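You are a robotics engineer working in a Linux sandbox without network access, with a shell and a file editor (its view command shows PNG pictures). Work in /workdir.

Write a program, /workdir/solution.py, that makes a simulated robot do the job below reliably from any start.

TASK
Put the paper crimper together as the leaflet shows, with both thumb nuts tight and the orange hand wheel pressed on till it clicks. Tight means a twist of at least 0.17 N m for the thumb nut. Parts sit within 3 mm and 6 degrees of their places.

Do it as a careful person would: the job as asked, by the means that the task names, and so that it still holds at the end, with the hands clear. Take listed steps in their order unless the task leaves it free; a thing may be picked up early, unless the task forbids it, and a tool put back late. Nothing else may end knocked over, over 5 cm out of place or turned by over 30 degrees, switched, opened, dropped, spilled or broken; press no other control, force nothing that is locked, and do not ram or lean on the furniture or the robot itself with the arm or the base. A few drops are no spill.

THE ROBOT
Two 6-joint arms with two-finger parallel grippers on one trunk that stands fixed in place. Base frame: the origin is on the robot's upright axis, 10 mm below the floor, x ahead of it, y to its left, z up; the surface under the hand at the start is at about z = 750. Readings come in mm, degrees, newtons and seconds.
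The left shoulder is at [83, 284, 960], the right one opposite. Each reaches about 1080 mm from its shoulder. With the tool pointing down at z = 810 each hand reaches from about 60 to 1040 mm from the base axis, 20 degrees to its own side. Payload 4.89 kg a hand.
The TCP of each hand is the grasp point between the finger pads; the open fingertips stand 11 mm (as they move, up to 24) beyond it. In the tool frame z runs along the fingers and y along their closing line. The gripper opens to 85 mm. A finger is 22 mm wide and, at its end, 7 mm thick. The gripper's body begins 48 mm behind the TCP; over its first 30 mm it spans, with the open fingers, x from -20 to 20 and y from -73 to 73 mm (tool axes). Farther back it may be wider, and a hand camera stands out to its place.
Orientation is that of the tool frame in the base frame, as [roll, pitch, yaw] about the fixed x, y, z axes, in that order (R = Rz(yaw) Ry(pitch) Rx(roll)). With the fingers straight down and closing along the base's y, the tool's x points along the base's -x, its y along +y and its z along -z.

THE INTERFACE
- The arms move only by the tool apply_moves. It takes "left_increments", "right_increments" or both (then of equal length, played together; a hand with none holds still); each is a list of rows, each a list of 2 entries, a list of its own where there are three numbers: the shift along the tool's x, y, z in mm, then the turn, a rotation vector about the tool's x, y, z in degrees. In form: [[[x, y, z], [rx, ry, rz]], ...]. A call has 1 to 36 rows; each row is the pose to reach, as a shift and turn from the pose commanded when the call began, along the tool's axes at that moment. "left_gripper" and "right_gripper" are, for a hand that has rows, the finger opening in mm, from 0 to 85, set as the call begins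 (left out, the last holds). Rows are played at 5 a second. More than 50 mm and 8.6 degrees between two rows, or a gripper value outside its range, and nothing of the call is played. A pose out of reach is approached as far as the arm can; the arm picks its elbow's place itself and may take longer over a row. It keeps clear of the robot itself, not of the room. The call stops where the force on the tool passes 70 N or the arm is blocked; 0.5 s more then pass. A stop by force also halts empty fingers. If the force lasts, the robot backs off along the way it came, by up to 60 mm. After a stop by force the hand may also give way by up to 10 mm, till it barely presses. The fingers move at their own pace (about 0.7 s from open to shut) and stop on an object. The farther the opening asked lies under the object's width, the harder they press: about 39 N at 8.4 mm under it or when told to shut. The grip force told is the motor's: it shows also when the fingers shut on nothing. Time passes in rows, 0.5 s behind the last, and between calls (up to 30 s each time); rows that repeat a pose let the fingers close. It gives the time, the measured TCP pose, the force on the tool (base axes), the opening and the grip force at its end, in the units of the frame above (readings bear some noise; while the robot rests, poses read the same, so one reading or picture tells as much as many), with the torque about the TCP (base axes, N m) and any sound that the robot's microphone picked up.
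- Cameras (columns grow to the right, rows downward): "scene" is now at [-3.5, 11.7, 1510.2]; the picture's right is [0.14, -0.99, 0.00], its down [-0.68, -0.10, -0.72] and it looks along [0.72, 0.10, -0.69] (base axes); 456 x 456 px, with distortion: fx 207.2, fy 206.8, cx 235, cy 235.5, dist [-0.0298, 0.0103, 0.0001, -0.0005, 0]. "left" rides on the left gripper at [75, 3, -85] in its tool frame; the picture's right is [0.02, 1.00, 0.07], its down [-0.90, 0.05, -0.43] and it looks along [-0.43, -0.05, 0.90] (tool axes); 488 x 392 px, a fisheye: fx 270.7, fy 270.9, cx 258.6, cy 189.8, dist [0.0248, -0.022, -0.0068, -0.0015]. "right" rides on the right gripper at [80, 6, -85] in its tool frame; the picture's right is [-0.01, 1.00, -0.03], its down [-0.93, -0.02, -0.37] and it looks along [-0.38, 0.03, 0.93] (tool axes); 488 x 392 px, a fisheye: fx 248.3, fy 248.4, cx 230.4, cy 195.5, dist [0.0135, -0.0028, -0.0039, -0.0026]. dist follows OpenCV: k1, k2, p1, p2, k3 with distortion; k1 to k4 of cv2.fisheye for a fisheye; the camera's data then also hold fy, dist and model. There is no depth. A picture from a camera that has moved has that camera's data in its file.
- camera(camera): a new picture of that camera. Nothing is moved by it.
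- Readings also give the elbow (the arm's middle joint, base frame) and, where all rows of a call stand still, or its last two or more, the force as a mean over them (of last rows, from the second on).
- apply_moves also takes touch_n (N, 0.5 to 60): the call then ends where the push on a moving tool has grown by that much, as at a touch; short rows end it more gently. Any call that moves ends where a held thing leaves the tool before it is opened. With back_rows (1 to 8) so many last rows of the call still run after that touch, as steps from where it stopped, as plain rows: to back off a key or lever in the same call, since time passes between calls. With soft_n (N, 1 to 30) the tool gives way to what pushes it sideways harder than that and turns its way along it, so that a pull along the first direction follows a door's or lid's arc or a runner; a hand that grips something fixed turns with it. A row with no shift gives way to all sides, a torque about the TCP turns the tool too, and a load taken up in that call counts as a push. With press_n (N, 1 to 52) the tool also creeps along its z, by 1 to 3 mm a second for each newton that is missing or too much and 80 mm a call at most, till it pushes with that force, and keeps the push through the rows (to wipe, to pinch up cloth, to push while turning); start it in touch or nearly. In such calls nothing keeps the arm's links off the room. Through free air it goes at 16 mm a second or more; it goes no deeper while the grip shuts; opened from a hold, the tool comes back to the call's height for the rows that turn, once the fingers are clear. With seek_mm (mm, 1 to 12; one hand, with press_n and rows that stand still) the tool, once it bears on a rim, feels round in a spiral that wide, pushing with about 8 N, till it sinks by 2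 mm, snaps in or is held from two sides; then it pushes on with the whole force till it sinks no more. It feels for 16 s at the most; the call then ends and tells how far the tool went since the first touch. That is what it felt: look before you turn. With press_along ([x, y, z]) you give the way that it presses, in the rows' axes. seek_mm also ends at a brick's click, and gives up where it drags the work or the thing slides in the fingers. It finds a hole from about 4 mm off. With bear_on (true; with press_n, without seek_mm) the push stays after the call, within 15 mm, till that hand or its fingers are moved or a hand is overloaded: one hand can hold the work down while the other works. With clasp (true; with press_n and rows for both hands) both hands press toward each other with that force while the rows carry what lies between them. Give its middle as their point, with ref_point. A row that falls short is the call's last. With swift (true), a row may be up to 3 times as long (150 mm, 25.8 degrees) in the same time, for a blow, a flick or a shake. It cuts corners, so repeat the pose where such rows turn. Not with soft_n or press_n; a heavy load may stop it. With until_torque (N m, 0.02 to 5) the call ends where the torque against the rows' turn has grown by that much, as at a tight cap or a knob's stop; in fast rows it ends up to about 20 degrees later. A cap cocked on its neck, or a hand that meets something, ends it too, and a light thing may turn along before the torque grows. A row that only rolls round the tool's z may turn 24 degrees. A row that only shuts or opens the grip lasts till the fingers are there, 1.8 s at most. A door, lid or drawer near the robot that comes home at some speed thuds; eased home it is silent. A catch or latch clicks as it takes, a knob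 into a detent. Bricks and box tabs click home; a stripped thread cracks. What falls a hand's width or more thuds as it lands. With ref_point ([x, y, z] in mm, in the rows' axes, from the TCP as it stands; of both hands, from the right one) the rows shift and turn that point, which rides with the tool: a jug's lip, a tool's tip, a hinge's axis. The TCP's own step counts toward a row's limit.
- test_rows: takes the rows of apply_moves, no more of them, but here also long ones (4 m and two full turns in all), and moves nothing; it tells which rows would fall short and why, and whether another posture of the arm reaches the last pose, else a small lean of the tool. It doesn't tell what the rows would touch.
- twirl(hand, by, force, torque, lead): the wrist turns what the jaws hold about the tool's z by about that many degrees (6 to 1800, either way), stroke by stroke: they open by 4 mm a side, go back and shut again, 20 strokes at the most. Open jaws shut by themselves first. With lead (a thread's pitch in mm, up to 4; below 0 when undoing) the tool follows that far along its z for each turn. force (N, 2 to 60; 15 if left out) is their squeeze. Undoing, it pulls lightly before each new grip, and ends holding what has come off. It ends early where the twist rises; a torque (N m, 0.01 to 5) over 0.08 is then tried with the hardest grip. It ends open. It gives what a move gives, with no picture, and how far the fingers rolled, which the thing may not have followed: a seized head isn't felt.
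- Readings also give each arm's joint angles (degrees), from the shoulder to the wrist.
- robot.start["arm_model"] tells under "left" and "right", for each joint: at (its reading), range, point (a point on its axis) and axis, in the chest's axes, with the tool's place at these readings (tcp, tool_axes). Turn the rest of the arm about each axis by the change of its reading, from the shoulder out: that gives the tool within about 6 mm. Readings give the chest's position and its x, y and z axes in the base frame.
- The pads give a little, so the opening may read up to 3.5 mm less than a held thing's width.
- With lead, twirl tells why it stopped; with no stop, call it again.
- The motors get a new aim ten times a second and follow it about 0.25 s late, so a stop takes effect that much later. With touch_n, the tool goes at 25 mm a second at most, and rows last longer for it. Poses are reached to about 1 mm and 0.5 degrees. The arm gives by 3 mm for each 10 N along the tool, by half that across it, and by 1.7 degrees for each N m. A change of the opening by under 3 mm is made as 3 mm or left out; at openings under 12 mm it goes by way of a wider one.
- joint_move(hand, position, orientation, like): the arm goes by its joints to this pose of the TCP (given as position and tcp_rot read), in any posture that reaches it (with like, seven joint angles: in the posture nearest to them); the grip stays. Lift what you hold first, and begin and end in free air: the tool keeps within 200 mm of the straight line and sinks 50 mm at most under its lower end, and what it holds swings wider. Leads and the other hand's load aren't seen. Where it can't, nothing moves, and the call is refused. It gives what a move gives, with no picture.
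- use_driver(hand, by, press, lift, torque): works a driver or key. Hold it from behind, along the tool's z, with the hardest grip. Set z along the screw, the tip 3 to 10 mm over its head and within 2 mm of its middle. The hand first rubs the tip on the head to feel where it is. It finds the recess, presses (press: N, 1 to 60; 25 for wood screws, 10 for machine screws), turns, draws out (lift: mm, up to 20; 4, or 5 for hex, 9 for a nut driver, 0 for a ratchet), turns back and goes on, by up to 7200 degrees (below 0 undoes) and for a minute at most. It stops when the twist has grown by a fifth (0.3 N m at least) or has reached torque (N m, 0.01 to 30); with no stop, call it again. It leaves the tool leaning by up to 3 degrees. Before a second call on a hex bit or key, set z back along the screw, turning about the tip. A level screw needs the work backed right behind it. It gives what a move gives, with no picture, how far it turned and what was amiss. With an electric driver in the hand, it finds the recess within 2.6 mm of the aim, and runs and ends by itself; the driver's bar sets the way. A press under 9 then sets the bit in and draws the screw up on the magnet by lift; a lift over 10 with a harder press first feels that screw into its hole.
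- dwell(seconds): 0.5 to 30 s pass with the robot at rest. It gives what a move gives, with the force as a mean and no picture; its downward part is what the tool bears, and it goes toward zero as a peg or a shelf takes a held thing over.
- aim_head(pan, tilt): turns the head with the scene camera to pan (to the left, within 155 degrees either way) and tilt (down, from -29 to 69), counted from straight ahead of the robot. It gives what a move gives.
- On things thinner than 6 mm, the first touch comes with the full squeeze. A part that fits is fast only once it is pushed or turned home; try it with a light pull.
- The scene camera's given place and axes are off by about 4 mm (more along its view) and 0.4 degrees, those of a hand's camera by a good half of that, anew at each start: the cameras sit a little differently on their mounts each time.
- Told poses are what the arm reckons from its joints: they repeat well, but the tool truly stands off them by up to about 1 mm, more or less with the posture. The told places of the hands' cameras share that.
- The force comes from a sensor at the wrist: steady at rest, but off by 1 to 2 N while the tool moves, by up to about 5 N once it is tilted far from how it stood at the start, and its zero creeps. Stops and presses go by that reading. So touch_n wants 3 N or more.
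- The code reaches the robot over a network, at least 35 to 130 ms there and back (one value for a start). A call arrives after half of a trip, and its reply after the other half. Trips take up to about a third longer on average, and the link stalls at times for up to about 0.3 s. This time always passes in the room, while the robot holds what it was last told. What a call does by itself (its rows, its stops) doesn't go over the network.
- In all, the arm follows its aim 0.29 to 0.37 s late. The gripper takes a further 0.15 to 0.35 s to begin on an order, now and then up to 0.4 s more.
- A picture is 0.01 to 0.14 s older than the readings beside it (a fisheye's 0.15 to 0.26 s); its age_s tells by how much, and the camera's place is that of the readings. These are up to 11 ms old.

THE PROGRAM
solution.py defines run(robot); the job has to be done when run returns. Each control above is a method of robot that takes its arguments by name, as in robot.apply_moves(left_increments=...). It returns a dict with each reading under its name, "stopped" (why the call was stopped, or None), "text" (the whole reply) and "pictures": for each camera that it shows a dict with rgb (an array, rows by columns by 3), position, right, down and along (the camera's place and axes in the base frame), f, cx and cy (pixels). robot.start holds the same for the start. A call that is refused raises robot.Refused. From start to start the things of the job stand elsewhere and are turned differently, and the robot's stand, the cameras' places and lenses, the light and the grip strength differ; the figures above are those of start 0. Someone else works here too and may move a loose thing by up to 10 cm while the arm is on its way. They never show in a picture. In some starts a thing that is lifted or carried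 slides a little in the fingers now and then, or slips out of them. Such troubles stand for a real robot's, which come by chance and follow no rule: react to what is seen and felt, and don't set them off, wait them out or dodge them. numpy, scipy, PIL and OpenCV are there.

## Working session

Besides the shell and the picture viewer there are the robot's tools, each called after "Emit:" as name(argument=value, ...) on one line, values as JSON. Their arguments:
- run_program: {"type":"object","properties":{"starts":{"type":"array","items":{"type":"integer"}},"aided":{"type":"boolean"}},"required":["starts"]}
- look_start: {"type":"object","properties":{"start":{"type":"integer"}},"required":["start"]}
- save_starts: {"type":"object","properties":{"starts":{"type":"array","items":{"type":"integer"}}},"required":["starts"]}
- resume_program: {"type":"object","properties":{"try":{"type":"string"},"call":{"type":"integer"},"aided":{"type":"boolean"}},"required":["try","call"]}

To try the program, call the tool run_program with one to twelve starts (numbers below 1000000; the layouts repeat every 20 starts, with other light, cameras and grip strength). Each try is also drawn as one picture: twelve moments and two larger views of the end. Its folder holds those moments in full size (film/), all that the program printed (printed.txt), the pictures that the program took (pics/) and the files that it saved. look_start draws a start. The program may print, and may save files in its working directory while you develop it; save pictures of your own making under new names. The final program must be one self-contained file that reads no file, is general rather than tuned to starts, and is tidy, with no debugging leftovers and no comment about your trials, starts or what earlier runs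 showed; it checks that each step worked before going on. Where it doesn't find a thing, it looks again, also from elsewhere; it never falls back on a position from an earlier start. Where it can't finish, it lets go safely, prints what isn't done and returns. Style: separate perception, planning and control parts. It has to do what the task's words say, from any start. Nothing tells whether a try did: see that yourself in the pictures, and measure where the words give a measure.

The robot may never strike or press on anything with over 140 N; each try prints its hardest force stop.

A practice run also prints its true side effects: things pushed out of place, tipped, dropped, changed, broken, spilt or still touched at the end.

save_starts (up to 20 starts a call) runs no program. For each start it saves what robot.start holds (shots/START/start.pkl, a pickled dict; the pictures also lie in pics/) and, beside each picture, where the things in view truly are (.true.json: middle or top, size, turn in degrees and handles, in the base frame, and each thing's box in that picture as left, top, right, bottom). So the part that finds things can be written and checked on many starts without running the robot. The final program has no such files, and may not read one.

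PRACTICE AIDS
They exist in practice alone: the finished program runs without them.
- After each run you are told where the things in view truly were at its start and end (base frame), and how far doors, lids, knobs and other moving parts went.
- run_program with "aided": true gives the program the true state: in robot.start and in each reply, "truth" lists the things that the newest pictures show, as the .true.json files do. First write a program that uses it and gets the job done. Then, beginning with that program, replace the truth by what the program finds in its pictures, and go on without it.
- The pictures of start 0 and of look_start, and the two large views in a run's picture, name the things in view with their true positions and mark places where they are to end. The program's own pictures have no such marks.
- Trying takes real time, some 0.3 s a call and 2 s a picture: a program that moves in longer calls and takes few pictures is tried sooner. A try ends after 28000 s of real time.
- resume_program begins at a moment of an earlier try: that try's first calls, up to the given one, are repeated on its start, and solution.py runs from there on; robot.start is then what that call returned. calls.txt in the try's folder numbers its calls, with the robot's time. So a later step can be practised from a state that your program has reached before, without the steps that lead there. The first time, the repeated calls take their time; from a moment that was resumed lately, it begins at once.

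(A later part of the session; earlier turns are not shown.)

```bash
cd /workdir && cat src/20*.py
```

```text
# ======================================================================================
# Perception: pictures, and fitting shapes to their edges
# ======================================================================================

EDGE_WAYS = 8


def told_camera(picture):
    u, _, vt = np.linalg.svd(np.array([picture["right"], picture["down"], picture["along"]], float).T)
    return pose(picture["position"], u @ vt)


def sample(image, pixels, mode=cv2.INTER_LINEAR):
    """The image's values at a table (or a list) of pixel places."""
    table = np.float32(pixels if pixels.ndim == 3 else pixels[None])
    values = cv2.remap(image, table[..., 0], table[..., 1], mode, borderMode=cv2.BORDER_REPLICATE)
    return values if pixels.ndim == 3 else values[0]


class Picture:
    """A picture with its lens."""

    def __init__(self, data):
        self.rgb = np.asarray(data["rgb"], np.uint8)
        self.focal = np.array([data["f"], data.get("fy", data["f"])], float)
        self.centre = np.array([data["cx"], data["cy"]], float)
        self.dist = np.array(data.get("dist", [0] * 5), float)
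        self.fisheye = data.get("model") == "fisheye"

    def project(self, points):
        """Pixel places of points given in the camera's axes."""
        radius = np.hypot(points[..., 0], points[..., 1]) + 1e-9
        bent = np.arctan2(radius, points[..., 2])
        terms = self.dist
        if not self.fisheye:
            bent, terms = np.tan(np.minimum(bent, 1.3)), self.dist[[0, 1, 4]]
        bent = bent * np.polyval([*terms[::-1], 1], bent * bent)
        return points[..., :2] * (bent / radius)[..., None] * self.focal + self.centre

    def covers(self, pixels):
        inside = ((pixels > 4) & (pixels < np.array(self.rgb.shape[1::-1]) - 5)).all(-1)
        return inside & (np.linalg.norm((pixels - self.centre) / self.focal, axis=-1) < 0.98)

    def tints(self):
        """Each pixel's warmth, greenness and lightness."""
        logs = np.log(cv2.GaussianBlur(self.rgb.astype(np.float32), (0, 0), 1.0) + 6)
        return logs @ np.float32([[1, 0, -1], [-0.5, 1, -0.5], [1 / 3] * 3]).T

    def edges(self):
        return Edges(self.rgb)


class Edges:
    """A picture's edges, with changes of colour stressed against those of brightness."""

    def __init__(self, rgb):
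        image = cv2.GaussianBlur(rgb.astype(np.float32) / 255, (0, 0), 0.7)
        grey = (image @ np.float32([0.3, 0.55, 0.15]))[..., None]
        self.image = grey + 1.5 * (image - grey)
        self.level = cv2.blur(image.mean(2), (7, 7)) + 0.05

    def maps(self):
        """For each of some directions, how clearly an edge with that normal passes near each pixel (0 to 255)."""
        du, dv = (cv2.Sobel(self.image, -1, *order) / 8 for order in ((1, 0), (0, 1)))
        slopes = [np.linalg.norm(du * math.cos(a) + dv * math.sin(a), axis=2) / self.level
                  for a in np.arange(EDGE_WAYS) * np.pi / EDGE_WAYS]
        maps = []
        for i, slope in enumerate(slopes):
            across = slopes[i - EDGE_WAYS // 2]
            clear = np.maximum(slope - 1.5 * across - 0.015, 0) / (slope + 0.06)
            maps.append(cv2.GaussianBlur(clear, (0, 0), 0.9))
        return np.uint8(np.array(maps) * 255)

    def find(self, pixels, normals, radius):
        """How far along each normal the likeliest edge lies, and how clear it is (0 to 1)."""
        steps = np.arange(-radius - 1, radius + 1.01, 0.5)
        line = pixels[:, None] + steps[None, :, None] * normals[:, None]
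        sideways = (normals[:, ::-1] * (-1, 1))[:, None]
        profile = sum(sample(self.image, line + k * sideways, cv2.INTER_CUBIC) for k in (-1, 0, 1)) / 3
        slope = np.linalg.norm(profile[:, 2:] - profile[:, :-2], axis=2) / sample(self.level, pixels)[:, None]
        before, here, after, steps = slope[:, :-2], slope[:, 1:-1], slope[:, 2:], steps[2:-2]
        merit = ((here > before) & (here >= after)) * np.sqrt(here) * np.exp(-(steps / radius) ** 2)
        best = np.arange(len(merit)), merit.argmax(1)
        clarity = (merit[best] > 0) * np.clip((here[best] - 0.03) / 0.12, 0, 1)
        bend = np.minimum(before[best] - 2 * here[best] + after[best], -1e-9)
        return np.where(clarity > 0, steps[best[1]] + (before[best] - after[best]) / (4 * bend), 0), clarity


class View:
    """A picture, the pose that it was taken from, and the (shape, pose) of things known to block the sight."""

    def __init__(self, picture, camera, blockers=()):
        self.picture, self.camera, self.blockers = picture, camera, list(blockers)
        self.eye = camera[:3, 3]

    def project(self, points):
        return self.picture.project((points - self.eye) @ self.camera[:3, :3])

    def shows(self, points):
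        seen = self.picture.covers(self.project(points))
        for shape, place in self.blockers:
            back = inverse(place)
            seen &= ~shape.hides(carry(back, self.eye), carry(back, points))
        return seen

    def tints(self, points):
        return sample(self.picture.tints, self.project(points))

    def past(self, blockers):
        return View(self.picture, self.camera, self.blockers + list(blockers))

    def relative_to(self, origin):
        back = inverse(origin)
        return View(self.picture, back @ self.camera, [(shape, back @ place) for shape, place in self.blockers])

    def slopes(self, points):
        """How many pixels each point's image moves for a millimetre along each axis."""
        return (self.project(points[..., None, :] + 0.01 * np.eye(3)) - self.project(points)[..., None, :]) * 100


class Outline:
    """Where a view should show the edges of a shape at a pose."""

    def __init__(self, view, shape, place):
        self.view, self.edges = view, view.picture.edges
        points, ways, facing = shape.edges(carry(inverse(place), view.eye))
        points, ways = carry(place, points[facing]), ways[facing] @ place[:3, :3].T
        seen = view.shows(points)
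        self.share = float(seen.mean()) if len(seen) else 0.0
        self.points, self.ways = points[seen], ways[seen]
        self.pixels = view.project(self.points)
        along = view.project(self.points + 0.1 * self.ways) - self.pixels
        self.normals = unit(along)[:, ::-1] * (1, -1)
        self.lengths = np.linalg.norm(np.cross(self.ways, unit(self.points - view.eye)), axis=1)

    def __len__(self):
        return len(self.points)

    def measure(self, radius):
        """For each point: pixels moved across its edge per mm along each axis, pixels to go, and a weight."""
        offsets, clarity = self.edges.find(self.pixels, self.normals, radius)
        return np.einsum("nij,nj->ni", self.view.slopes(self.points), self.normals), offsets, clarity * self.lengths


def rigid_columns(points, slopes, origin):
    """How edge offsets change with a shift along, and a turn about, the axes of a pose."""
    axes = origin[:3, :3]
    return np.hstack([slopes @ axes, np.radians(np.cross(points - origin[:3, 3], slopes)) @ axes])


def robust_step(columns, offsets, weights, radius, so_far, spread):
    """The change of parameters that best explains the offsets, stray edges aside, within a prior spread."""
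    prior = 1 / np.square(spread)
    step = np.zeros(len(prior))
    for width in (1.0, 0.7, 0.5, 0.4, 0.4):
        trust = weights / (1 + ((offsets - columns @ step) / (width * radius)) ** 2) ** 2
        step = np.linalg.solve(columns.T @ (columns * trust[:, None]) + np.diag(prior),
                               columns.T @ (trust * offsets) - prior * so_far)
    return step


def refine(shape, views, start, spread, radii=(3, 3, 2, 2, 1.5)):
    """The pose near the start whose edges fit the views; spread is the likely shift and turn along each axis."""
    place, total = start, np.zeros(6)
    for radius in radii:
        outlines = [o for o in (Outline(view, shape, place) for view in views) if len(o)]
        if not outlines:
            break
        slopes, offsets, weights = (np.concatenate(c) for c in zip(*(o.measure(radius) for o in outlines)))
        columns = rigid_columns(np.vstack([o.points for o in outlines]), slopes, pose(place[:3, 3]))
        step = robust_step(columns, offsets, weights, radius, total, spread)
        place, total = moved(place, step[:3], step[3:]), total + step
    return place


class Fit:
    """How well the views bear out a pose: support is the share of its edges found, evidence grows with their number."""

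    def __init__(self, shape, views, place):
        found = expected = 0.0
        for view in views:
            outline = Outline(view, shape, place)
            if len(outline):
                offsets, clarity = outline.edges.find(outline.pixels, outline.normals, 2)
                found += (np.sqrt(clarity) * np.exp(-(offsets / 1.2) ** 2)) @ outline.lengths
                expected += outline.lengths.sum()
        self.pose, self.support, self.evidence = place, found / max(expected, 20), found - 0.45 * expected


def match(shape, views, trials, spread, keep=3):
    """The best fit among trials, each of them some axes and a cluster of places."""
    ranked = []
    for axes, places in trials:
        middle, scores, expected = places.mean(0), np.zeros(len(places)), 20.0
        for view in views:
            outline = Outline(view, shape, pose(middle, axes))
            maps = outline.edges.maps
            pixels = outline.pixels[:, None] + (places - middle) @ view.slopes(outline.points)
            columns, rows = np.clip(np.rint(pixels).astype(int), 0, np.array(maps.shape[:0:-1]) - 1).T
            ways = np.rint(np.arctan2(*outline.normals.T[::-1]) / np.pi * EDGE_WAYS).astype(int) % EDGE_WAYS
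            scores += maps[ways, rows, columns] @ outline.lengths
            expected += outline.lengths.sum()
        ranked.append((scores.max() / expected, pose(places[scores.argmax()], axes)))
    ranked.sort(key=lambda entry: -entry[0])
    fits = [Fit(shape, views, refine(shape, views, place, spread)) for _, place in ranked[:keep]]
    return max(fits, key=lambda fit: fit.evidence)


class Calibration:
    """The frame's pose, the kit's scale, each camera's mount error and each arm's offset, fitted together."""

    def __init__(self, frame, scale):
        self.frame, self.scale = frame, scale
        self.mounts, self.offsets = np.zeros((2, 6)), np.zeros((2, 3))
        self.views, self.touches = [], {}

    def mount_error(self, arm):
        return pose(self.mounts[arm, :3], turn(self.mounts[arm, 3:]))

    def corrected(self, arm, view):
        return View(view.picture, moved(view.camera @ self.mount_error(arm), self.offsets[arm]), view.blockers)

    def fit(self, radii):
        """Uses views (arm, uncorrected view) and touches (arm: told height of the pedestal's top)."""
        spread = np.r_[[30] * 4, 0.05, np.tile([2, 2, 2, 0.3, 0.3, 0.3], 2), [0.7] * 6]
        for radius in radii:
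            shape = frame_shape().scaled(self.scale)
            rows = [self._edge_rows(arm, self.corrected(arm, view), shape, radius) for arm, view in self.views]
            rows += [self._touch_row(arm, height) for arm, height in self.touches.items()]
            so_far = np.r_[np.zeros(5), self.mounts.ravel(), self.offsets.ravel()]
            step = robust_step(*(np.concatenate(c) for c in zip(*rows)), radius, so_far, spread)
            self.frame = moved(self.frame, step[:3], step[3] * Z)
            self.scale *= 1 + step[4]
            self.mounts += step[5:17].reshape(2, 6)
            self.offsets += step[17:].reshape(2, 3)

    def supports(self):
        shape = frame_shape().scaled(self.scale)
        return [Fit(shape, [self.corrected(arm, view)], self.frame).support for arm, view in self.views]

    def _edge_rows(self, arm, view, shape, radius):
        outline = Outline(view, shape, self.frame)
        columns = np.zeros((len(outline), 23))
        if not len(outline):
            return columns, np.zeros(0), np.zeros(0)
        slopes, offsets, weights = outline.measure(radius)
        columns[:, :4] = rigid_columns(outline.points, slopes, pose(self.frame[:3, 3]))[:, [0, 1, 2, 5]]
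        columns[:, 4] = (slopes * (outline.points - self.frame[:3, 3])).sum(1)
        columns[:, 5 + 6 * arm:11 + 6 * arm] = -rigid_columns(outline.points, slopes, view.camera)
        columns[:, 17 + 3 * arm:20 + 3 * arm] = -slopes
        return columns, offsets, weights

    def _touch_row(self, arm, height):
        columns = np.zeros((1, 23))
        columns[0, [2, 4, 19 + 3 * arm]] = 1, PEDESTAL_TOP * self.scale, -1
        miss = height + self.offsets[arm, 2] - self.frame[2, 3] - PEDESTAL_TOP * self.scale
        return 0.1 * columns, np.array([0.1 * miss]), np.array([3e5])
```

```bash
cd /workdir && cat src/30*.py
```

```text
# ======================================================================================
# Perception: what lies where
# ======================================================================================

CELL = 2.5
LEVEL = [5, 5, 0.01, 0.01, 0.01, 5]
FREE = [4, 4, 3, 6, 6, 8]
LEAST_SUPPORT = 0.5
TINT_WEIGHTS = np.float32([1, 1.5, 0.3])


def largest_patch(mask, points):
    """The rectangle round the mask's largest patch: its pose (x along it, toward the right) and its sides."""
    count, labels, stats, _ = cv2.connectedComponentsWithStats(np.uint8(ndimage.binary_opening(mask, iterations=2)))
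    if count < 2:
        return None, (0, 0)
    patch = points[labels == 1 + stats[1:, cv2.CC_STAT_AREA].argmax()]
    middle, sides, angle = cv2.minAreaRect(np.float32(patch[:, :2]))
    yaw = (angle + 90 * (sides[1] > sides[0])) % 180 - 180
    return pose([*middle, patch[0, 2]], turn(yaw * Z)), sorted(sides, reverse=True)


def rough_layout(view, height):
    """The blue board's and the purple frame's rough poses from the head's picture, if it shows them."""
    points = lattice(np.arange(150, 1100, 4), np.arange(-800, 800, 4), [height])[:, :, 0]
    tints = view.tints(points)
    board, sides = largest_patch((tints[..., 0] < -0.15) & view.shows(points), points)
    if not (520 < sides[0] < 760 and 240 < sides[1] < 420):
        return None
    on_board = (np.abs(carry(inverse(board), points)[..., :2]) < np.array(sides) / 2).all(-1)
    frame, _ = largest_patch(on_board & (tints[..., 1] < np.median(tints[on_board, 1]) + PURPLE[1][1]), points)
    return None if frame is None else (board, frame)


def find_frame(views, near, scales, lifts):
    """The frame's fit and scale, sought round a place: first by its colour, then by its edges."""
    points = near + lattice(np.arange(-200, 200, CELL), np.arange(-200, 200, CELL), [10])[:, :, 0]
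    purple = seen = 0
    for view in views:
        shown, greenness = view.shows(points), view.tints(points)[..., 1]
        if shown.any():
            purple, seen = purple + shown * (greenness < np.median(greenness[shown]) + PURPLE[1][1]), seen + shown
    base, _ = largest_patch(ndimage.binary_closing(purple > 0.6 * seen, iterations=2), points)
    if base is None:
        return None, None
    shifts = lattice(fenced(-10, 10, 2), fenced(-10, 10, 2), np.array(lifts) - 10).reshape(-1, 3)
    turned = [base @ spin((flip + angle) * Z) for flip in (0, 180) for angle in fenced(-6, 6, 2)]
    spread = [5, 5, np.ptp(lifts) + 0.01, 0.01, 0.01, 5]
    fits = [(match(frame_shape().scaled(k), views,
                   [(p[:3, :3], carry(p, 14 * k * Y) + shifts) for p in turned], spread, 1), k)
            for k in scales]
    return max(fits, key=lambda entry: entry[0].support)


def within(colour, tints):
    return ((colour[:, 0] < tints) & (tints < colour[:, 1])).all(-1)


class Part:
    """A loose part; if it is caught on its way into a seat, with that seat."""

    def __init__(self, kind, place, seat=None):
        self.kind, self.pose, self.seat = kind, place, seat

    @property
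    def place(self):
        return self.pose[:3, 3]

    @property
    def body(self):
        return self.kind.shape, self.pose


class Clutter:
    """A map from above of what stands out in colour from the board, the table and the frame's base."""

    def __init__(self, bench, views):
        local = lattice(np.arange(-480, 480, CELL), np.arange(-230, 260, CELL), [0])[:, :, 0]
        self.points = carry(bench.board, local)
        self.points[..., 2] = bench.floor(self.points) + 7
        self.outside = outside = bench.past_edge(self.points)
        over_base = bench.over_base(self.points)
        total, weights = np.zeros(outside.shape), 0.3
        for view in views:
            steepness = unit(view.eye - self.points)[..., 2]
            shown = steepness > 0.5
            shown[shown.copy()] = view.shows(self.points[shown])
            tints = view.tints(self.points) * TINT_WEIGHTS
            grounds = [tints[shown & ground] for ground in (outside < -10, (outside > 10) & (outside < 40))]
            gaps = [np.linalg.norm(tints - np.median(ground, 0), axis=-1) for ground in grounds if len(ground) > 50]
            if (shown & over_base).sum() > 50:
                gaps.append(np.linalg.norm(tints - np.median(tints[shown & over_base], 0), axis=-1) + ~over_base)
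            if gaps:
                total = total + shown * steepness ** 2 * np.clip((np.min(gaps, 0) - 0.12) / 0.2, 0, 1)
                weights = weights + shown * steepness ** 2
        # Long streaks are the leaflet and the edges of the board and the table.
        self.level = cv2.morphologyEx(np.float32(total / weights), cv2.MORPH_TOPHAT, np.ones((101, 1)))

    def erase(self, shape, place):
        local, eye = carry(inverse(place), self.points), carry(inverse(place), place[:3, 3] + 1e4 * Z)
        self.level[ndimage.binary_dilation(shape.hides(eye, local, 1.01), iterations=2)] = 0

    def seeds(self, kind):
        """Places and yaws at which a patch has about this kind's size, the likeliest first."""
        count = math.ceil(kind.shape.reach / CELL) + 6
        cells = lattice(*[np.arange(-count, count + 1) * CELL] * 2, [0])[:, :, 0]
        yaws, responses = np.arange(0, 180, 6 if kind.long else 180), []
        for yaw in yaws:
            outside = (kind.shape.distance(cells @ turn(yaw * Z)) if kind.long
                       else np.linalg.norm(cells, axis=-1) - kind.size[:2].mean() / 2)
            core, rim = outside < 0, (outside > 7) & (outside < 14)
            responses.append(cv2.filter2D(self.level, -1, np.float32(core / core.sum() - 0.7 * rim / rim.sum())))
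        best, ways = np.max(responses, 0), np.argmax(responses, 0)
        peaks = (best > 0.35) & (best == ndimage.maximum_filter(best, 9))
        return [(self.points[peaks][i], yaws[ways[peaks][i]]) for i in np.argsort((self.outside > 15)[peaks] - best[peaks])]


class Hull:
    """A map in space of where all views show a colour, as far as they see past what is known."""

    STEP, CORNER = 4.0, np.array([-340, -180, -8])

    def __init__(self, bench, views, colour):
        self.board = bench.board
        self.cells = self.CORNER + self.STEP * lattice(range(170), range(83), range(31))
        points = carry(bench.board, self.cells)
        fits = []
        for view in views:
            tints, (board, table) = view.picture.tints, bench.ground_tints(view)
            mask = within(colour, tints - board) & (np.linalg.norm((tints - table) * TINT_WEIGHTS, axis=-1) > 0.2)
            fits.append(sample(np.uint8(mask), view.project(points).reshape(len(points), -1, 2)).reshape(points.shape[:3]))
        likely = np.sum(fits, 0) > 1
        points, votes, voters = points[likely], 0, 1
        known = bench.bodies()[int((colour != PURPLE).any()):]
        for view, fit in zip(views, fits):
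            far_off = view.eye + 3 * (points - view.eye)
            telling = np.where(fit[likely], view.past(known).shows(far_off), view.past(bench.bodies()).shows(points))
            votes, voters = votes + telling * np.where(fit[likely], 1, -1.5), voters + telling
        self.level = np.zeros(likely.shape)
        self.level[likely] = np.maximum(votes / voters, 0) ** 2

    def trials(self, shape, count=500):
        """Places, each with ways in which the shape fills the map there, found by jostling it about."""
        chance = np.random.default_rng(0)
        probes = chance.uniform(shape.lo - 14, shape.hi + 14, (4000, 3))
        probes = np.vstack([probes[shape.distance(probes) < 0][:80], probes[shape.distance(probes) > 7][:80]])
        weights = np.where(shape.distance(probes) < 0, 1, -1)

        def filling(places, turns):
            points = places[:, None] + probes @ turns.as_matrix().transpose(0, 2, 1)
            return weights @ ndimage.map_coordinates(self.level, ((points - self.CORNER) / self.STEP).T, order=1)

        odds = np.maximum(ndimage.gaussian_filter(self.level, 1) - ndimage.gaussian_filter(self.level, 4), 0.01).ravel() ** 6
        places = self.cells.reshape(-1, 3)[chance.choice(len(odds), count, p=odds / odds.sum())]
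        turns, best = Rotation.from_quat(chance.normal(size=(count, 4))), np.zeros(count)
        for size in np.geomspace(8, 0.7, 150):
            new_places = places + chance.normal(0, size, (count, 3))
            new_turns = Rotation.from_rotvec(chance.normal(0, size * (shape.reach > 28) / 40, (count, 3))) * turns
            scores = filling(new_places, new_turns)
            better = scores > best
            places[better], best[better] = new_places[better], scores[better]
            turns = Rotation.from_quat(np.where(better[:, None], new_turns.as_quat(), turns.as_quat()))
        shifts = lattice(*[fenced(-4.5, 4.5, 1.5)] * 3).reshape(-1, 3)
        left = best > 0.6 * best.max()
        while left.any():
            seed = places[np.argmax(best * left)]
            group = np.flatnonzero(left & (np.linalg.norm(places - seed, axis=1) < shape.reach))
            left[group] = False
            yield carry(self.board, seed), [(self.board[:3, :3] @ turns[i].as_matrix(), carry(self.board, places[i] + shifts))
                                            for i in group]


class Bench:
    """What is known of the board, the frame with the parts fitted so far, and the loose parts."""

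    def __init__(self, board, frame, scale):
        self.board, self.frame, self.scale = board, frame, scale
        self.kinds = kit(scale)
        self.board_shape, self.frame_shape = board_shape().scaled(scale), frame_shape().scaled(scale)
        self.loose, self.fitted = [], []
        self.mistaken = []  # places where a part was, or only seemed to be

    def assembly(self):
        return [(self.frame_shape, self.frame)] + [(kind.shape, self.frame @ seat) for kind, seat in self.fitted]

    def bodies(self, but=None):
        return self.assembly() + [part.body for part in self.loose if part is not but]

    def skin(self, but=None):
        """Points spread over all that stands on the board."""
        return np.vstack([carry(place, shape.skin) for shape, place in self.bodies(but)]
                         + [carry(self.board, rest.skin(3)) for rest in self.board_shape.solids[1:]])

    def forget(self, part):
        self.loose.remove(part)
        self.mistaken.append(part.place)

    def missing(self, kind):
        known = [part.kind for part in self.loose] + [fitted for fitted, _ in self.fitted]
        return len(kind.seats) - known.count(kind)

    def past_edge(self, points):
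        """How far points lie outside the board, seen from above."""
        return (np.abs(carry(inverse(self.board), points)[..., :2]) - BOARD_HALF * self.scale).max(-1)

    def over_base(self, points):
        base = self.frame_shape.solids[0]
        return base.distance(carry(inverse(self.frame), points) * (1, 1, 0) + 6 * Z) < 0

    def floor(self, points):
        """The height of the frame's base, the board or the table under each point."""
        return (self.board[2, 3] + self.over_base(points) * self.frame_shape.solids[0].hi[2]
                - (self.past_edge(points) > 0) * BOARD_THICKNESS * self.scale)

    def resting(self, shape, axes, places):
        """The places, each at the height where the shape touches the floor."""
        skin = shape.skin[::1 + len(shape.skin) // 200] @ axes.T
        return np.c_[places[:, :2], (self.floor(places[:, None] + skin) - skin[:, 2]).max(1)]

    def best_views(self, views, place, part=None):
        """The nearest views that show a place, with all else that is known as blocking their sight."""
        views = [view.past(self.bodies(part)) for view in views if unit(view.eye - place)[2] > 0.45]
        probes = place + lattice((-8, 8), (-8, 8), [6]).reshape(-1, 3)
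        views = [view for view in views if view.shows(probes).mean() > 0.4]
        return sorted(views, key=lambda view: np.linalg.norm(view.eye - place))[:4]

    def ground_tints(self, view):
        """The board's and the table's usual tint in this view."""
        points = carry(self.board, lattice(fenced(-360, 360, 15), fenced(-195, 195, 15), [0]).reshape(-1, 3))
        tints, shown, outside = view.tints(points), view.shows(points), self.past_edge(points)
        return [np.median(tints[ground & shown if (ground & shown).any() else ground], 0)
                for ground in (outside < -10, outside > 10)]

    def has_colour(self, colour, views, place):
        probes = place + lattice(*[fenced(-6, 6, 3)] * 2, (-2, 2)).reshape(-1, 3)
        return within(colour, np.mean([view.tints(probes).mean(0) - self.ground_tints(view)[0] for view in views], 0))

    def _frame_fit(self, views, start, radii):
        views = [view.past((kind.shape, start @ seat) for kind, seat in self.fitted) for view in views]
        return Fit(self.frame_shape, views, refine(self.frame_shape, views, start, LEVEL, radii))

    def track_frame(self, views):
        """Takes the frame's pose anew. Tells whether the views show it."""
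        fit = self._frame_fit(views, self.frame, (5, 3, 2, 2, 1.5))
        if fit.support < 0.6:
            found, _ = find_frame(views, self.frame[:3, 3], [self.scale], [0])
            if found is not None:
                fit = max(fit, self._frame_fit(views, found.pose, (5, 3, 2, 2, 1.5)), key=lambda f: f.support)
        log('frame', self, fit)
        if fit.support > LEAST_SUPPORT:
            self.frame = fit.pose
        return fit.support > LEAST_SUPPORT

    def frame_stands(self, view):
        """Whether the view shows the frame where it was last measured."""
        known, best = (self._frame_fit([view], self.frame, radii).support for radii in ((), (5, 3, 2, 1.5)))
        log('stands', known, best)
        return known > max(0.75 * best, 0.42)

    def is_seated(self, kind, seat, views):
        """Whether the views show such a part in this seat, with both its ends all the way in."""
        others = [(self.frame_shape, self.frame)] + [(k.shape, self.frame @ s) for k, s in self.fitted if s is not seat]
        views = [view.past(others) for view in views]
        fit = Fit(kind.shape, views, refine(kind.shape, views, self.frame @ seat, [3] * 6))
        distance, angle = gap(fit.pose, self.frame @ seat)
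        ends = np.array([kind.shape.lo * X, kind.shape.hi * X])
        short = (carry(seat, ends) - carry(inverse(self.frame) @ fit.pose, ends)) @ kind.way
        log('seated', kind, fit, self.frame, seat, short.max(), len(self.fitted))
        return fit.support > 0.55 and distance < 3 and angle < 5 and short.max() < 2.6

    def seek_at_seat(self, kind, seat, views):
        """Looks for a part that is caught on its way into this seat, or lies askew on it. It is then the first loose one."""
        if not self.missing(kind) or any(part.seat is seat for part in self.loose):
            return
        aside = fenced(-15, 15, 1.5) if kind.long else [0]
        shifts = lattice(aside, aside, [0]).reshape(-1, 1, 3) - fenced(0, kind.lead + 4, 1.5)[:, None] * kind.way
        places = carry(self.frame, seat[:3, 3] + shifts.reshape(-1, 3))
        trials = [(turn(2 * yaw * Z) @ (self.frame @ seat)[:3, :3], places) for yaw in aside]
        fit = match(kind.shape, [view.past(self.assembly()) for view in views], trials, FREE)
        log('at seat', fit.support, carry(inverse(self.frame @ seat), fit.pose[:3, 3]))
        if fit.support > 0.62:
            self.loose.insert(0, Part(kind, fit.pose, seat))

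    def lies_there(self, part, view):
        """Whether the view shows the loose part where it was last measured."""
        views = [view.past(self.bodies(part))]
        fit = Fit(part.kind.shape, views, refine(part.kind.shape, views, part.pose, [0.3] * 6))
        log('lies', fit.support, *gap(fit.pose, part.pose))
        return fit.support > 0.45

    def update(self, views):
        """Checks the loose parts that the views show, and seeks those that are missing."""
        for part in list(self.loose):
            own = self.best_views(views, part.place, part)
            if len(own) > 1:
                fit = self._refit(part, own)
                nearest = Fit(part.kind.shape, own[:1], fit.pose)
                log('check', part, fit, nearest)
                place = self._bedded(part.kind, own, fit.pose)
                if min(fit.support, nearest.support + 0.07) > LEAST_SUPPORT and gap(place, part.pose)[0] < 3:
                    part.pose = self._long_end_ahead(own, place) if part.kind.name == LONG_ROLLER else place
                else:
                    self.forget(part)
        wanted = sorted(filter(self.missing, self.kinds), key=lambda kind: -kind.size[0] * kind.size[1])
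        if wanted:
            clutter = Clutter(self, [view.past(self.assembly()) for view in views])
            for part in self.loose:
                clutter.erase(*part.body)
            for thorough in (False, True):
                for kind in filter(self.missing, wanted):
                    self._seek(kind, views, clutter, thorough)

    def _refit(self, part, views):
        """The part's fit where it is taken to be or, if that is a poor one, close by."""
        shape = part.kind.shape
        fit = Fit(shape, views, refine(shape, views, part.pose, FREE))
        if fit.support > 0.72:
            return fit
        places = part.place + lattice(fenced(-8, 8, 1), fenced(-8, 8, 1), [0]).reshape(-1, 3)
        close_by = match(shape, views, [(turn(yaw * Z) @ part.pose[:3, :3], places) for yaw in (-3, 0, 3)], FREE, 1)
        return close_by if close_by.support > fit.support + 0.05 else fit

    def _bedded(self, kind, views, place):
        """The pose let down onto the board, its rests or the table, where it is all but that."""
        skin = carry(place, kind.shape.skin)
        heights = skin[:, 2] - self.floor(skin)
        local = carry(inverse(self.board), skin)
        for rest in self.board_shape.solids[1:]:
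            over = (rest.distance(local * (1, 1, 0) + Z) < -0.3) & (local[:, 2] > rest.hi[2] - 3)
            heights[over] = local[over, 2] - rest.hi[2]
        level = turn(heading(place[:3, 0]) * Z)[:, :2]
        rises = np.c_[np.ones(len(skin)), np.radians(np.cross(skin - place[:3, 3], Z)) @ level]
        lowest = linprog(X, -rises, heights, bounds=[(None, None), (0, 0) if kind.roller else (-6, 6), (-6, 6)]).x
        rested = moved(place, lowest[0] * Z, level @ lowest[1:])
        change = np.abs(carry(rested, kind.shape.skin) - skin).max()
        log('bed', kind, place, rested, change)
        if change > 3.5 + 0.03 * kind.shape.reach or np.abs(rested[2, :3]).max() < 0.985:
            return place
        return refine(kind.shape, views, rested, LEVEL, (2, 2, 1.5))

    def _seek(self, kind, views, clutter, thorough):
        """Takes each clear fit for a part; a thorough search then makes do with the best of the others."""
        doubtful = []
        for seed, trials, at_any_angle in self._candidates(kind, views, clutter, thorough):
            own = self.best_views(views, seed)
            if not self.missing(kind) or len(own) < 2 or not self.has_colour(kind.colour, own, seed):
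                continue
            fit = self._right_way_round(kind, own, match(kind.shape, own, trials, FREE, 10 if at_any_angle else 3))
            log('seek', kind, seed, thorough + at_any_angle, fit)
            support = fit.support - 0.06 * at_any_angle
            if support < LEAST_SUPPORT:
                continue
            part = Part(kind, self._bedded(kind, own, fit.pose))
            if kind.shape.distance(carry(inverse(part.pose), self.skin())).min() < -4.5:
                continue
            if support > (0.62 if kind.roller else 0.68):
                self.loose.append(part)
                clutter.erase(*part.body)
            else:
                mistakes = sum(np.linalg.norm(part.place - place) < 12 for place in self.mistaken)
                doubtful.append((support - 0.03 * mistakes, part))
        support, part = max(doubtful, key=lambda entry: entry[0], default=(0, None))
        if thorough and self.missing(kind) and support > LEAST_SUPPORT:
            self.loose.append(part)

    def _candidates(self, kind, views, clutter, thorough):
        """Places to look at, the ways in which the part may lie there, and whether these are at any angle."""
        for seed, yaw in clutter.seeds(kind)[:5 if kind.long else 14]:
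            yield seed, self._trials(kind, seed, yaw, thorough), False
        if thorough and self.missing(kind):
            for seed, trials in Hull(self, views, kind.colour).trials(kind.shape):
                yield seed, trials, True

    def _trials(self, kind, seed, yaw, thorough):
        """The ways in which the part may lie near the seed; thorough ones are also on other faces and on things."""
        yaws = [yaw + end + d for end in (0, 180) for d in fenced(-10, 10, 2)] if kind.long else range(0, 360, 15)
        level = []
        for face, angle in itertools.product(kind.faces if thorough else kind.faces[:1], yaws):
            axes = self.board[:3, :3] @ turn(angle * Z) @ face
            if not any(kind.alike(axes, other) for other in level):
                level.append(axes)
        leans = [0 * Z]
        if not kind.long and abs(self.past_edge(seed) - 4) < 12:
            outward = unit([self.past_edge(seed + axis) - self.past_edge(seed) for axis in (X, Y, Z)])
            leans += [angle * np.cross(Z, outward) for angle in (14, 28, 42)]
        along, across = (27, 7.5) if kind.roller else (9, 7.5) if kind.long else (6, 6)
        shifts = lattice(fenced(-along, along, 1.5), fenced(-across, across, 1.5), [0]).reshape(-1, 3)
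        places = carry(pose(seed, self.board[:3, :3] @ turn(yaw * Z)), shifts)
        lifts = fenced(0, 15 if thorough else 7.5 * kind.long, 2.5)
        for lean, axes in itertools.product(leans, level):
            low = self.resting(kind.shape, turn(lean) @ axes, places)
            yield turn(lean) @ axes, np.vstack([low + lift * Z for lift in lifts])

    def _right_way_round(self, kind, views, fit):
        """Parts look much the same upside down or end for end, so both ways are tried."""
        if kind.roller:
            longer = self._long_end_ahead(views, fit.pose)
            only_one = sum(self.missing(other) for other in self.kinds if other.roller) == 1
            agrees = (self._shaft_goes_on(views, longer) > 0.68) == (kind.name == LONG_ROLLER)
            return Fit(kind.shape, views if only_one or agrees else [], longer)
        other = fit.pose @ spin(180 * Y)
        if kind.alike(fit.pose[:3, :3], other[:3, :3]):
            return fit
        return max(fit, Fit(kind.shape, views, refine(kind.shape, views, other, FREE)), key=lambda f: f.evidence)

    def _long_end_ahead(self, views, place):
        return max(place, place @ spin(180 * Z), key=lambda p: self._shaft_goes_on(views, p))

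    def _shaft_goes_on(self, views, place):
        """How much the stretch that only the long roller has looks like shaft, not like what is beside it (0 to 1)."""
        stretch = carry(place, self.scale * fenced(SHORT_END + 4, LONG_END - 3, 1)[:, None] * X)
        shaft = stretch - 18 * self.scale * place[:3, 0]
        votes = []
        for view in views:
            aside = 9 * unit(np.cross(place[:3, 0], view.eye - stretch[0]))
            others = np.median(view.tints(shaft), 0), view.tints(stretch + aside), view.tints(stretch - aside)
            to_shaft, *to_sides = (np.linalg.norm((view.tints(stretch) - o) * (1, 1, 0.25), axis=1) for o in others)
            votes += list((1 - to_shaft / (np.min(to_sides, 0) + to_shaft + 1e-6))[view.shows(stretch)])
        return float(np.median(votes)) if votes else 0.0
```

```bash
cd /workdir && cat src/40*.py src/50*.py
```

```text
# ======================================================================================
# Planning: how to take a part, and where to lay it down
# ======================================================================================

DOWN = np.diag([-1.0, 1.0, -1.0])
HOVER = 55.0
RELEASE = 5.5
MOST_LEAN = 62.0
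WRIST = 142.0  # behind the TCP


class Setback(Exception):
    """A step did not work out."""

    weight = 1


class NotFound(Setback):
    """A whole search was in vain."""

    weight = 5


class OutOfReach(Setback):
    """A hand did not get all the way."""


def pointing(yaw, tilt=0.0):
    """Tool axes: fingers down, tilted toward the camera's side, and the whole turned about the upright."""
    return turn(yaw * Z) @ turn(tilt * Y) @ DOWN


def lean_and_yaw(axes):
    """Tool axes as a turn about the upright followed by a lean (a level rotation vector)."""
    lean = unit(np.cross(-Z, axes[:, 2])) * angle_between(-Z, axes[:, 2])
    return lean, heading((turn(-lean) @ axes @ DOWN)[:, 0])


def lean_of(tool):
    return angle_between(tool[:3, 2], -Z)


def backed(tool, distance):
    return tool @ pose(-distance * Z)


class Grip:
    """A way to hold a part: the tool's pose in the part's axes, and the width between the fingers."""

    def __init__(self, kind, pinch, flip, tilt, depth, aside):
        self.width = float(kind.size @ pinch)
        axes = pointing(heading(pinch) - 90 + flip, tilt)
        self.tool = pose(axes @ (aside, 0, depth - tip_reach(self.width)), axes)
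        self.underhand = tilt == 180
        bite = depth + kind.shape.solids[0].hi[2]
        self.cost = abs(aside) * (0.25 if kind.long else 0.6) - 0.7 * depth + 2 * max(5 - bite, 0) + max(8 - bite, 0)


def grips(kind, pinches, flips, tilts, asides):
    deepest = 3 if kind.name in (NUT, WHEEL) else 7
    shallowest = 5 if kind.roller else 3 - kind.shape.solids[0].hi[2]
    depths = [depth for depth in (7, 5, 3, 1.5, 0, -1.5) if shallowest <= depth <= deepest]
    return [Grip(kind, *choice) for choice in itertools.product(pinches, flips, tilts, depths, asides)]


class Pick:
    """A grip on a part where it lies; for a part to be laid down again, also the tool's pose there."""

    def __init__(self, part, twin, grip, cost):
        self.part, self.pose, self.grip, self.cost = part, part.pose @ twin, grip, cost
        self.tool = self.pose @ grip.tool
        self.opening, self.goal = None, None


class Room:
    """How much room a hand has among the things on the bench."""

    def __init__(self, bench, but=None):
        self.bench, self.points = bench, bench.skin(but)
        self.back_edge = BOARD_HALF[1] * bench.scale
        self.free_up_to = max([self.back_edge + 45]
                              + [carry(inverse(bench.board) @ place, shape.skin)[:, 1].max() + 4 for shape, place in bench.bodies()])

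    def around(self, tool, opening):
        shape = hand_shape(round(opening))
        skin = carry(inverse(self.bench.board) @ tool, shape.skin)
        height = skin[:, 2] + BOARD_THICKNESS * self.bench.scale
        # The leaflet stands behind the board, perhaps askew, and leans back.
        leaflet = self.back_edge + 30 - 0.09 * np.abs(skin[:, 0]) + 0.62 * height
        before_leaflet = np.maximum(leaflet, self.free_up_to) - skin[:, 1]
        room = min(height.min(), before_leaflet.min(), self.bench.board_shape.solids[0].distance(skin).min())
        return room if room < 0 else min(room, shape.distance(carry(inverse(tool), self.points)).min())

    def on_the_way(self, tool, opening):
        room = math.inf
        for distance in (0, 20, HOVER):
            room = room if room < 0 else min(room, self.around(backed(tool, distance), opening))
        return room

    def free_spots(self, side):
        """Places on the board near its middle or toward that side, the most open ones first."""
        xs, ys = -side * fenced(0, 250, 15) if side else fenced(-60, 60, 15), fenced(-125, 40, 15)
        spots = carry(self.bench.board, self.bench.scale * lattice(xs, ys, [0]).reshape(-1, 3))
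        reach = np.linalg.norm(spots[:, None, :2] - self.points[None, ::3, :2], axis=-1)
        return spots[np.argsort(-(reach - 0.5 * (self.points[::3, 2] - spots[0, 2])).min(1))]


class Planner:
    def __init__(self, bench):
        self.bench = bench
        self.tried, self.reachable = [], {}

    def arm_gets_there(self, hand, tool):
        """Asks the robot, once for poses that are much alike."""
        key = (hand.arm, *np.rint(tool[:3, 3] / 30), *np.rint(tool[:3, :3] * 8).ravel())
        if key not in self.reachable:
            hover = backed(tool, HOVER)
            self.reachable[key] = hand.can_reach(moved(hover, 110 * Z), hover, moved(tool, -10 * X))
        return self.reachable[key]

    def within_reach(self, hand, tool):
        outward = unit((tool[:3, 3] - hand.shoulder) * (1, 1, 0))
        return (lean_of(tool) < MOST_LEAN and tool[:3, 2] @ outward > -0.6 and abs(hand.wrist_turn(tool)) < 160
                and backed(tool, WRIST + 100)[0, 3] > 150)

    def for_seat(self, hand, part, seat):
        """The best pick with which the hand can also bring the part into its seat, if there is one."""
        kind, room = part.kind, Room(self.bench, part)
        flips, tilts = ([0], [-25]) if kind.name == WHEEL else ([0, 180], [0])
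        asides = (0, -8, 8, -16, 16, -24, 24) if kind.long else (0,)
        picks = []
        for grip in grips(kind, kind.pinches, flips, tilts, asides):
            tool = self.bench.frame @ seat @ grip.tool
            spare = room.on_the_way(tool, grip.width + RELEASE)
            if spare > 0.3 and abs(hand.wrist_turn(tool)) < 160:
                cost = grip.cost + 1.2 * max(3.5 - spare, 0) + abs(hand.wrist_turn(tool)) / 50 + grip.width / 3
                picks += [Pick(part, twin, grip, cost) for twin in kind.twins]
        return self._best(hand, room, picks)

    def for_turning(self, hand, part):
        """For a flat, long part that lies upside down, the best pick that leaves room for the other hand's fingers."""
        kind, most = part.kind, part.kind.size[0] / 4
        asides = [aside for aside in fenced(-most, most, 9) if abs(aside) + most > 32 and not kind.roller]
        picks = [Pick(part, pose(), grip, grip.cost) for grip in grips(kind, [Y], (0, 180), [180], asides)]
        return self._best(hand, Room(self.bench, part), picks)

    def meeting(self, giver, kind, held):
        """The giving hand's pose for a handover, and the other hand's pose in the part's axes."""
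        tool = pose(self.bench.board[:3, 3] * (1, 0, 1) + (-90, 0, 240), pointing(-90 * giver.side, -75))
        end = pose(-math.copysign(kind.size[0] / 4, inverse(held)[0, 3]) * X)
        holds = [end @ Grip(kind, Y, flip, -30, 3, 0).tool for flip in (0, 180)]
        return tool, min(holds, key=lambda hold: lean_of(tool @ held @ hold))

    def for_laying(self, hand, part, side):
        """The best pick with which to lay the part on a free spot, as near to its right way up as can be."""
        kind, room = part.kind, Room(self.bench, part)
        asides = (0, -12, 12, -24, 24) if kind.long else (0, -4, 4, -8, 8)
        for face in kind.faces:
            choice = [grip for grip in grips(kind, kind.pinches, (0, 180), range(0, 360, 15), asides)
                      if lean_of(pose(axes=face) @ grip.tool) < MOST_LEAN]
            picks = [Pick(part, twin, grip, grip.cost + lean_of(pose(axes=face) @ grip.tool) / 10)
                     for grip in choice for twin in kind.twins]
            goal = functools.lru_cache(None)(lambda grip: self.laying(hand, room, kind, face, grip.tool, grip.width, side))
            pick = self._best(hand, room, picks, lambda pick: goal(pick.grip) is not None)
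            if pick is not None:
                pick.goal = goal(pick.grip)
                return pick
        return None

    def laying(self, hand, room, kind, face, hold, width, side):
        """A tool pose that sets a part, held so, on this face on a free spot, if there is one."""
        for spot in room.free_spots(side)[:12:3]:
            lying = pose(self.bench.resting(kind.shape, face, spot[None])[0], self.bench.board[:3, :3] @ face)
            places = [moved(lying, vector=yaw * Z) for yaw in range(0, 360, 30)]
            for place in sorted(places, key=lambda p: abs(hand.wrist_turn(p @ hold))):
                if (self.within_reach(hand, place @ hold) and room.on_the_way(place @ hold, width + RELEASE) > 1.0
                        and kind.shape.distance(carry(inverse(place), room.points)).min() > 6
                        and self.bench.past_edge(carry(place, kind.shape.skin)).max() < 0
                        and self.arm_gets_there(hand, place @ hold)):
                    return place @ hold
        return None

    def for_dragging(self, hand, part):
        """A pose for the shut fingertips on the part's top, and the shift that draws it into the open."""
        shape, room = part.kind.shape, Room(self.bench, part)
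        skin = carry(part.pose, shape.skin)
        in_the_way = room.points[room.points[:, 2] > skin[:, 2].min() + 3]

        def hindrance(shift):
            free = [shape.distance(carry(inverse(part.pose), in_the_way - share * shift)).min() for share in (0.25, 0.5, 1)]
            climb = (self.bench.floor(skin + shift) - skin[:, 2]).max()
            return 10 * max(climb, 0) + max(self.bench.past_edge(skin + shift).max(), 0) - sum(free)

        top = [*part.place[:2], skin[:, 2].max()]
        ways = range(0, 360, 45)
        leans = [0 * Z] + [turn(yaw * Z) @ X * angle for angle in (20, 40) for yaw in ways]
        tools = [backed(pose(top, turn(lean) @ pointing(yaw)), tip_reach(0)) for lean in leans for yaw in ways]
        shifts = [turn(yaw * Z) @ X * length for yaw in range(0, 360, 30) for length in (20, 40)]
        for shift, tool in itertools.product(sorted(shifts, key=hindrance)[:6], tools):
            if (self.within_reach(hand, tool)
                    and all(room.around(moved(tool, step), 0) > 1 for step in (60 * Z, 30 * Z, 0 * Z, shift / 2, shift))
                    and self.arm_gets_there(hand, tool)):
                return tool, shift
        return None, None

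    def _best(self, hand, room, picks, acceptable=lambda pick: True):
        picks = [pick for pick in picks if pick.tool[2, 2] < -0.4 and self.within_reach(hand, pick.tool)]
        for pick in picks:
            pick.cost += lean_of(pick.tool) / 8 + abs(hand.wrist_turn(pick.tool)) / 100
            pick.cost += 2 * (np.trace(hand.pose[:3, :3].T @ pick.tool[:3, :3]) < 2.97)
            pick.cost += 4 * sum(max(gap(pick.tool, tool)) < 6 for tool in self.tried)
        best, least = None, math.inf
        for pick in sorted(picks, key=lambda pick: pick.cost):
            if pick.cost >= least:
                break
            for slack in (14, 9, 5):
                opening = min(pick.grip.width + slack, 85)
                spare = min(room.around(pick.tool, pick.grip.width), room.on_the_way(pick.tool, opening))
                cost = pick.cost + 1.2 * max(3 - spare, 0) + (14 - slack) / 5
                if spare > 0.7 and cost < least and self.arm_gets_there(hand, pick.tool) and acceptable(pick):
                    best, least, pick.opening = pick, cost, opening
        return best


# ======================================================================================
# Control: one hand's moves and senses
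# ======================================================================================

WIDE_OPEN = 85.0
FULL_SQUEEZE = 7.5  # mm over which the grip grows to its full strength
GIVE = np.array([0.15, 0.15, 0.3])  # mm that an arm yields per newton along its tool's axes


class Link:
    """The robot, with its latest readings and all that it has heard."""

    def __init__(self, robot):
        self.robot, self.readings, self.sounds = robot, robot.start, []

    def do(self, action, **arguments):
        """Tells whether the robot stopped before the action's end."""
        try:
            self.readings = getattr(self.robot, action)(**arguments)
        except self.robot.Refused as refusal:
            raise Setback(f"the robot refused: {refusal}") from refusal
        if self.readings.get("heard"):
            self.sounds.append(str(self.readings["heard"]))
        return bool(self.readings["stopped"])

    def picture(self, camera):
        return self.robot.camera(camera=camera)["pictures"][camera]


class Hand:
    def __init__(self, link, arm):
        self.link, self.arm = link, arm
        self.name, self.side = (("left", 1), ("right", -1))[arm]
        start = link.robot.start
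        model = start["arm_model"][self.name]
        self.shoulder = np.add(model["point"][0], start["chest position"])
        self.crank = np.subtract(model["point"][6], model["point"][0]) @ model["axis"][1]  # wrist beside the arm's plane
        self.offset, self.mount_error = np.zeros(3), np.eye(4)
        self.mount = inverse(self.pose) @ told_camera(start["pictures"][self.name])
        self.strength = 39.0  # N, read anew whenever the fingers shut
        self.way_out = None  # where to go first when the hand is next called away

    def reading(self, name):
        return np.array(self.link.readings[f"{self.name}_{name}"], float)

    @property
    def pose(self):
        axes = Rotation.from_euler("xyz", self.reading("tcp_rot"), degrees=True).as_matrix()
        return pose(self.offset + self.reading("position"), axes)

    @property
    def opening(self):
        return float(np.clip(self.reading("grip_width"), 0, WIDE_OPEN))

    @property
    def force(self):
        return self.reading("wrist_force")

    def wrist_turn(self, tool):
        """How far the wrist stands from the middle of its range at this pose."""
        out = (backed(tool, WRIST)[:3, 3] - self.shoulder)[:2]
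        plane = heading(out) - math.degrees(math.asin(np.clip(self.crank / np.linalg.norm(out), -1, 1)))
        across = turn(plane * Z)[:, 1] @ tool[:3, :3]
        return -math.degrees(math.atan2(across[0], across[1]))

    def way(self, start, goal, step, angle_step=7):
        """Poses along a straight line, the wrist turning by way of the middle of its range."""
        (lean0, yaw0), (lean1, yaw1) = lean_and_yaw(start[:3, :3]), lean_and_yaw(goal[:3, :3])
        swing = self.wrist_turn(goal) - self.wrist_turn(start)
        swing += wrap(yaw1 - yaw0 - swing)
        angle = math.hypot(swing, np.linalg.norm(lean1 - lean0))
        count = max(1, math.ceil(gap(start, goal)[0] / step), math.ceil(angle / angle_step))
        return [pose(start[:3, 3] + t * (goal[:3, 3] - start[:3, 3]),
                     turn(lean0 + t * (lean1 - lean0)) @ pointing(yaw0 + t * swing))
                for t in np.arange(1, count + 1) / count]

    def rows(self, poses):
        back = inverse(self.pose)
        return [[(back @ p)[:3, 3].tolist(), turn_vector((back @ p)[:3, :3]).tolist()] for p in poses]

    def can_reach(self, *goals):
        """Whether the arm could go from here through these poses."""
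        poses = [self.pose]
        for goal in goals:
            poses += self.way(poses[-1], goal, 200, 40)
        reply = self.link.robot.test_rows(**{self.name + "_increments": self.rows(poses[1:])})
        log('reach', goals[-1], reply["text"])
        return "short" not in reply["text"]

    def play(self, poses, opening=None, **options):
        """Goes through the poses. Tells whether the robot stopped on the way."""
        for first in range(0, len(poses), 30):
            batch = poses[first:first + 30]
            arguments = {self.name + "_increments": self.rows(self.way(self.pose, batch[0], 48)[:-1] + batch)}
            if opening is not None:
                arguments[self.name + "_gripper"] = float(np.clip(opening, 0, WIDE_OPEN))
            if self.link.do("apply_moves", **arguments, **options):
                return True
            if max(gap(self.pose, batch[-1])) > 20:
                break
        return False

    def go(self, *goals, step=40.0, rest=1, opening=None):
        """Moves through free air, by straight lines from goal to goal."""
        poses = [self.pose]
        for goal in goals:
            poses += self.way(poses[-1], goal, step) + [goal]
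        stopped = self.play(poses[1:] + [goals[-1]] * (rest - 1), opening)
        distance, angle = gap(self.pose, goals[-1])
        if stopped:
            raise Setback(f"the {self.name} hand was stopped: {self.link.readings['stopped']}")
        if distance > 8 or angle > 4:
            raise OutOfReach(f"the {self.name} hand fell short by {distance:.0f} mm and {angle:.0f} degrees")

    def settle(self, goal):
        """Moves a short way, and makes up for what the arm falls short by."""
        for _ in range(3):
            distance, angle = gap(self.pose, goal)
            if distance < 0.2 and angle < 0.15:
                break
            self.go(goal, step=10, rest=2)

    def feel(self, shift, force, step=2.0):
        """Moves until the push grows by that force. Tells whether it did."""
        goal = moved(self.pose, shift)
        return self.play(self.way(self.pose, goal, step) + [goal], touch_n=force)

    def seek(self, way):
        """Bears on lightly and feels round in a small spiral till what is held sinks in."""
        self.play([self.pose] * 2, press_n=8, seek_mm=3, press_along=(way @ self.pose[:3, :3]).tolist())

    def rub(self, way, shifts):
        """Bears on lightly and goes through these shifts."""
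        self.play([moved(self.pose, shift) for shift in shifts], press_n=6, press_along=(way @ self.pose[:3, :3]).tolist())

    def wiggle(self, way, across):
        self.rub(way, [share * across for share in [*np.sin(fenced(0, 2 * np.pi, 0.25)), 0, 0]])

    def centre(self, across):
        """Eases off, moves what is held to both ends of its play, and then to the middle between them."""
        ends = []
        for shift in (2.5 * across + 1.5 * Z, -5 * across):
            self.play([moved(self.pose, share * shift) for share in (0.3, 0.6, 1, 1)])
            ends.append(self.pose[:3, 3] @ across)
        for _ in range(4):
            miss = np.mean(ends) - self.pose[:3, 3] @ across
            if abs(miss) > 0.6:
                self.play([moved(self.pose, miss * across)] * 2)
        log('centre', np.array(ends) - self.pose[:3, 3] @ across)

    def grip(self, opening):
        self.play([self.pose], opening)
        self.rest()
        if opening == 0:
            self.strength = float(self.reading("finger_force"))

    def clasp(self, width, force):
        """Grips a thing of about this width with about this force, if the hand has that much."""
        wide, force = self.opening, min(force, self.strength)
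        opening = width - 1 - FULL_SQUEEZE * force / self.strength
        self.grip(opening)
        excess = self.reading("finger_force") - force
        if abs(excess) > 5:
            self.grip(wide)
            self.grip(opening + FULL_SQUEEZE * excess / self.strength)

    def wrench(self, width, force, enough):
        """Grips a nut from above, bears on it and turns it by steps till the twist is enough. Gives the most twist."""
        idle = []
        for _ in range(4):
            self.rest()
            idle.append(self.reading("moment")[2])
        self.clasp(width, force)
        self.play([moved(self.pose, -depth * Z) for depth in (2, 4, 6, 6)])
        twists, most = [0.0] * 3, 0.0
        ff = []
        while len(twists) < 18 and most < enough:
            self.play([self.pose @ spin(angle * Z) for angle in (1.5, 3, 3)])
            twists.append(self.reading("moment")[2] - np.mean(idle))
            most = max(most, np.mean(twists[-4:]))
            ff.append(int(self.reading("finger_force")))
        log('twist', self.strength, np.round(twists[3:], 2).tolist(), min(ff), max(ff), self.force)
        self.play([moved(self.pose, 6 * Z)] * 2)
        return most

    def rest(self):
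        self.link.do("dwell", seconds=0.5)

    def aiming(self, target, distance, axes):
        """The tool pose with these axes whose camera looks at the target from that far."""
        return pose(target - axes @ carry(self.mount, distance * Z), axes)

    def look(self):
        data = self.link.picture(self.name)
        camera = moved(told_camera(data) @ self.mount_error, self.offset)
        return View(Picture(data), camera, [(gripper_shape(self.opening), self.pose)])
```

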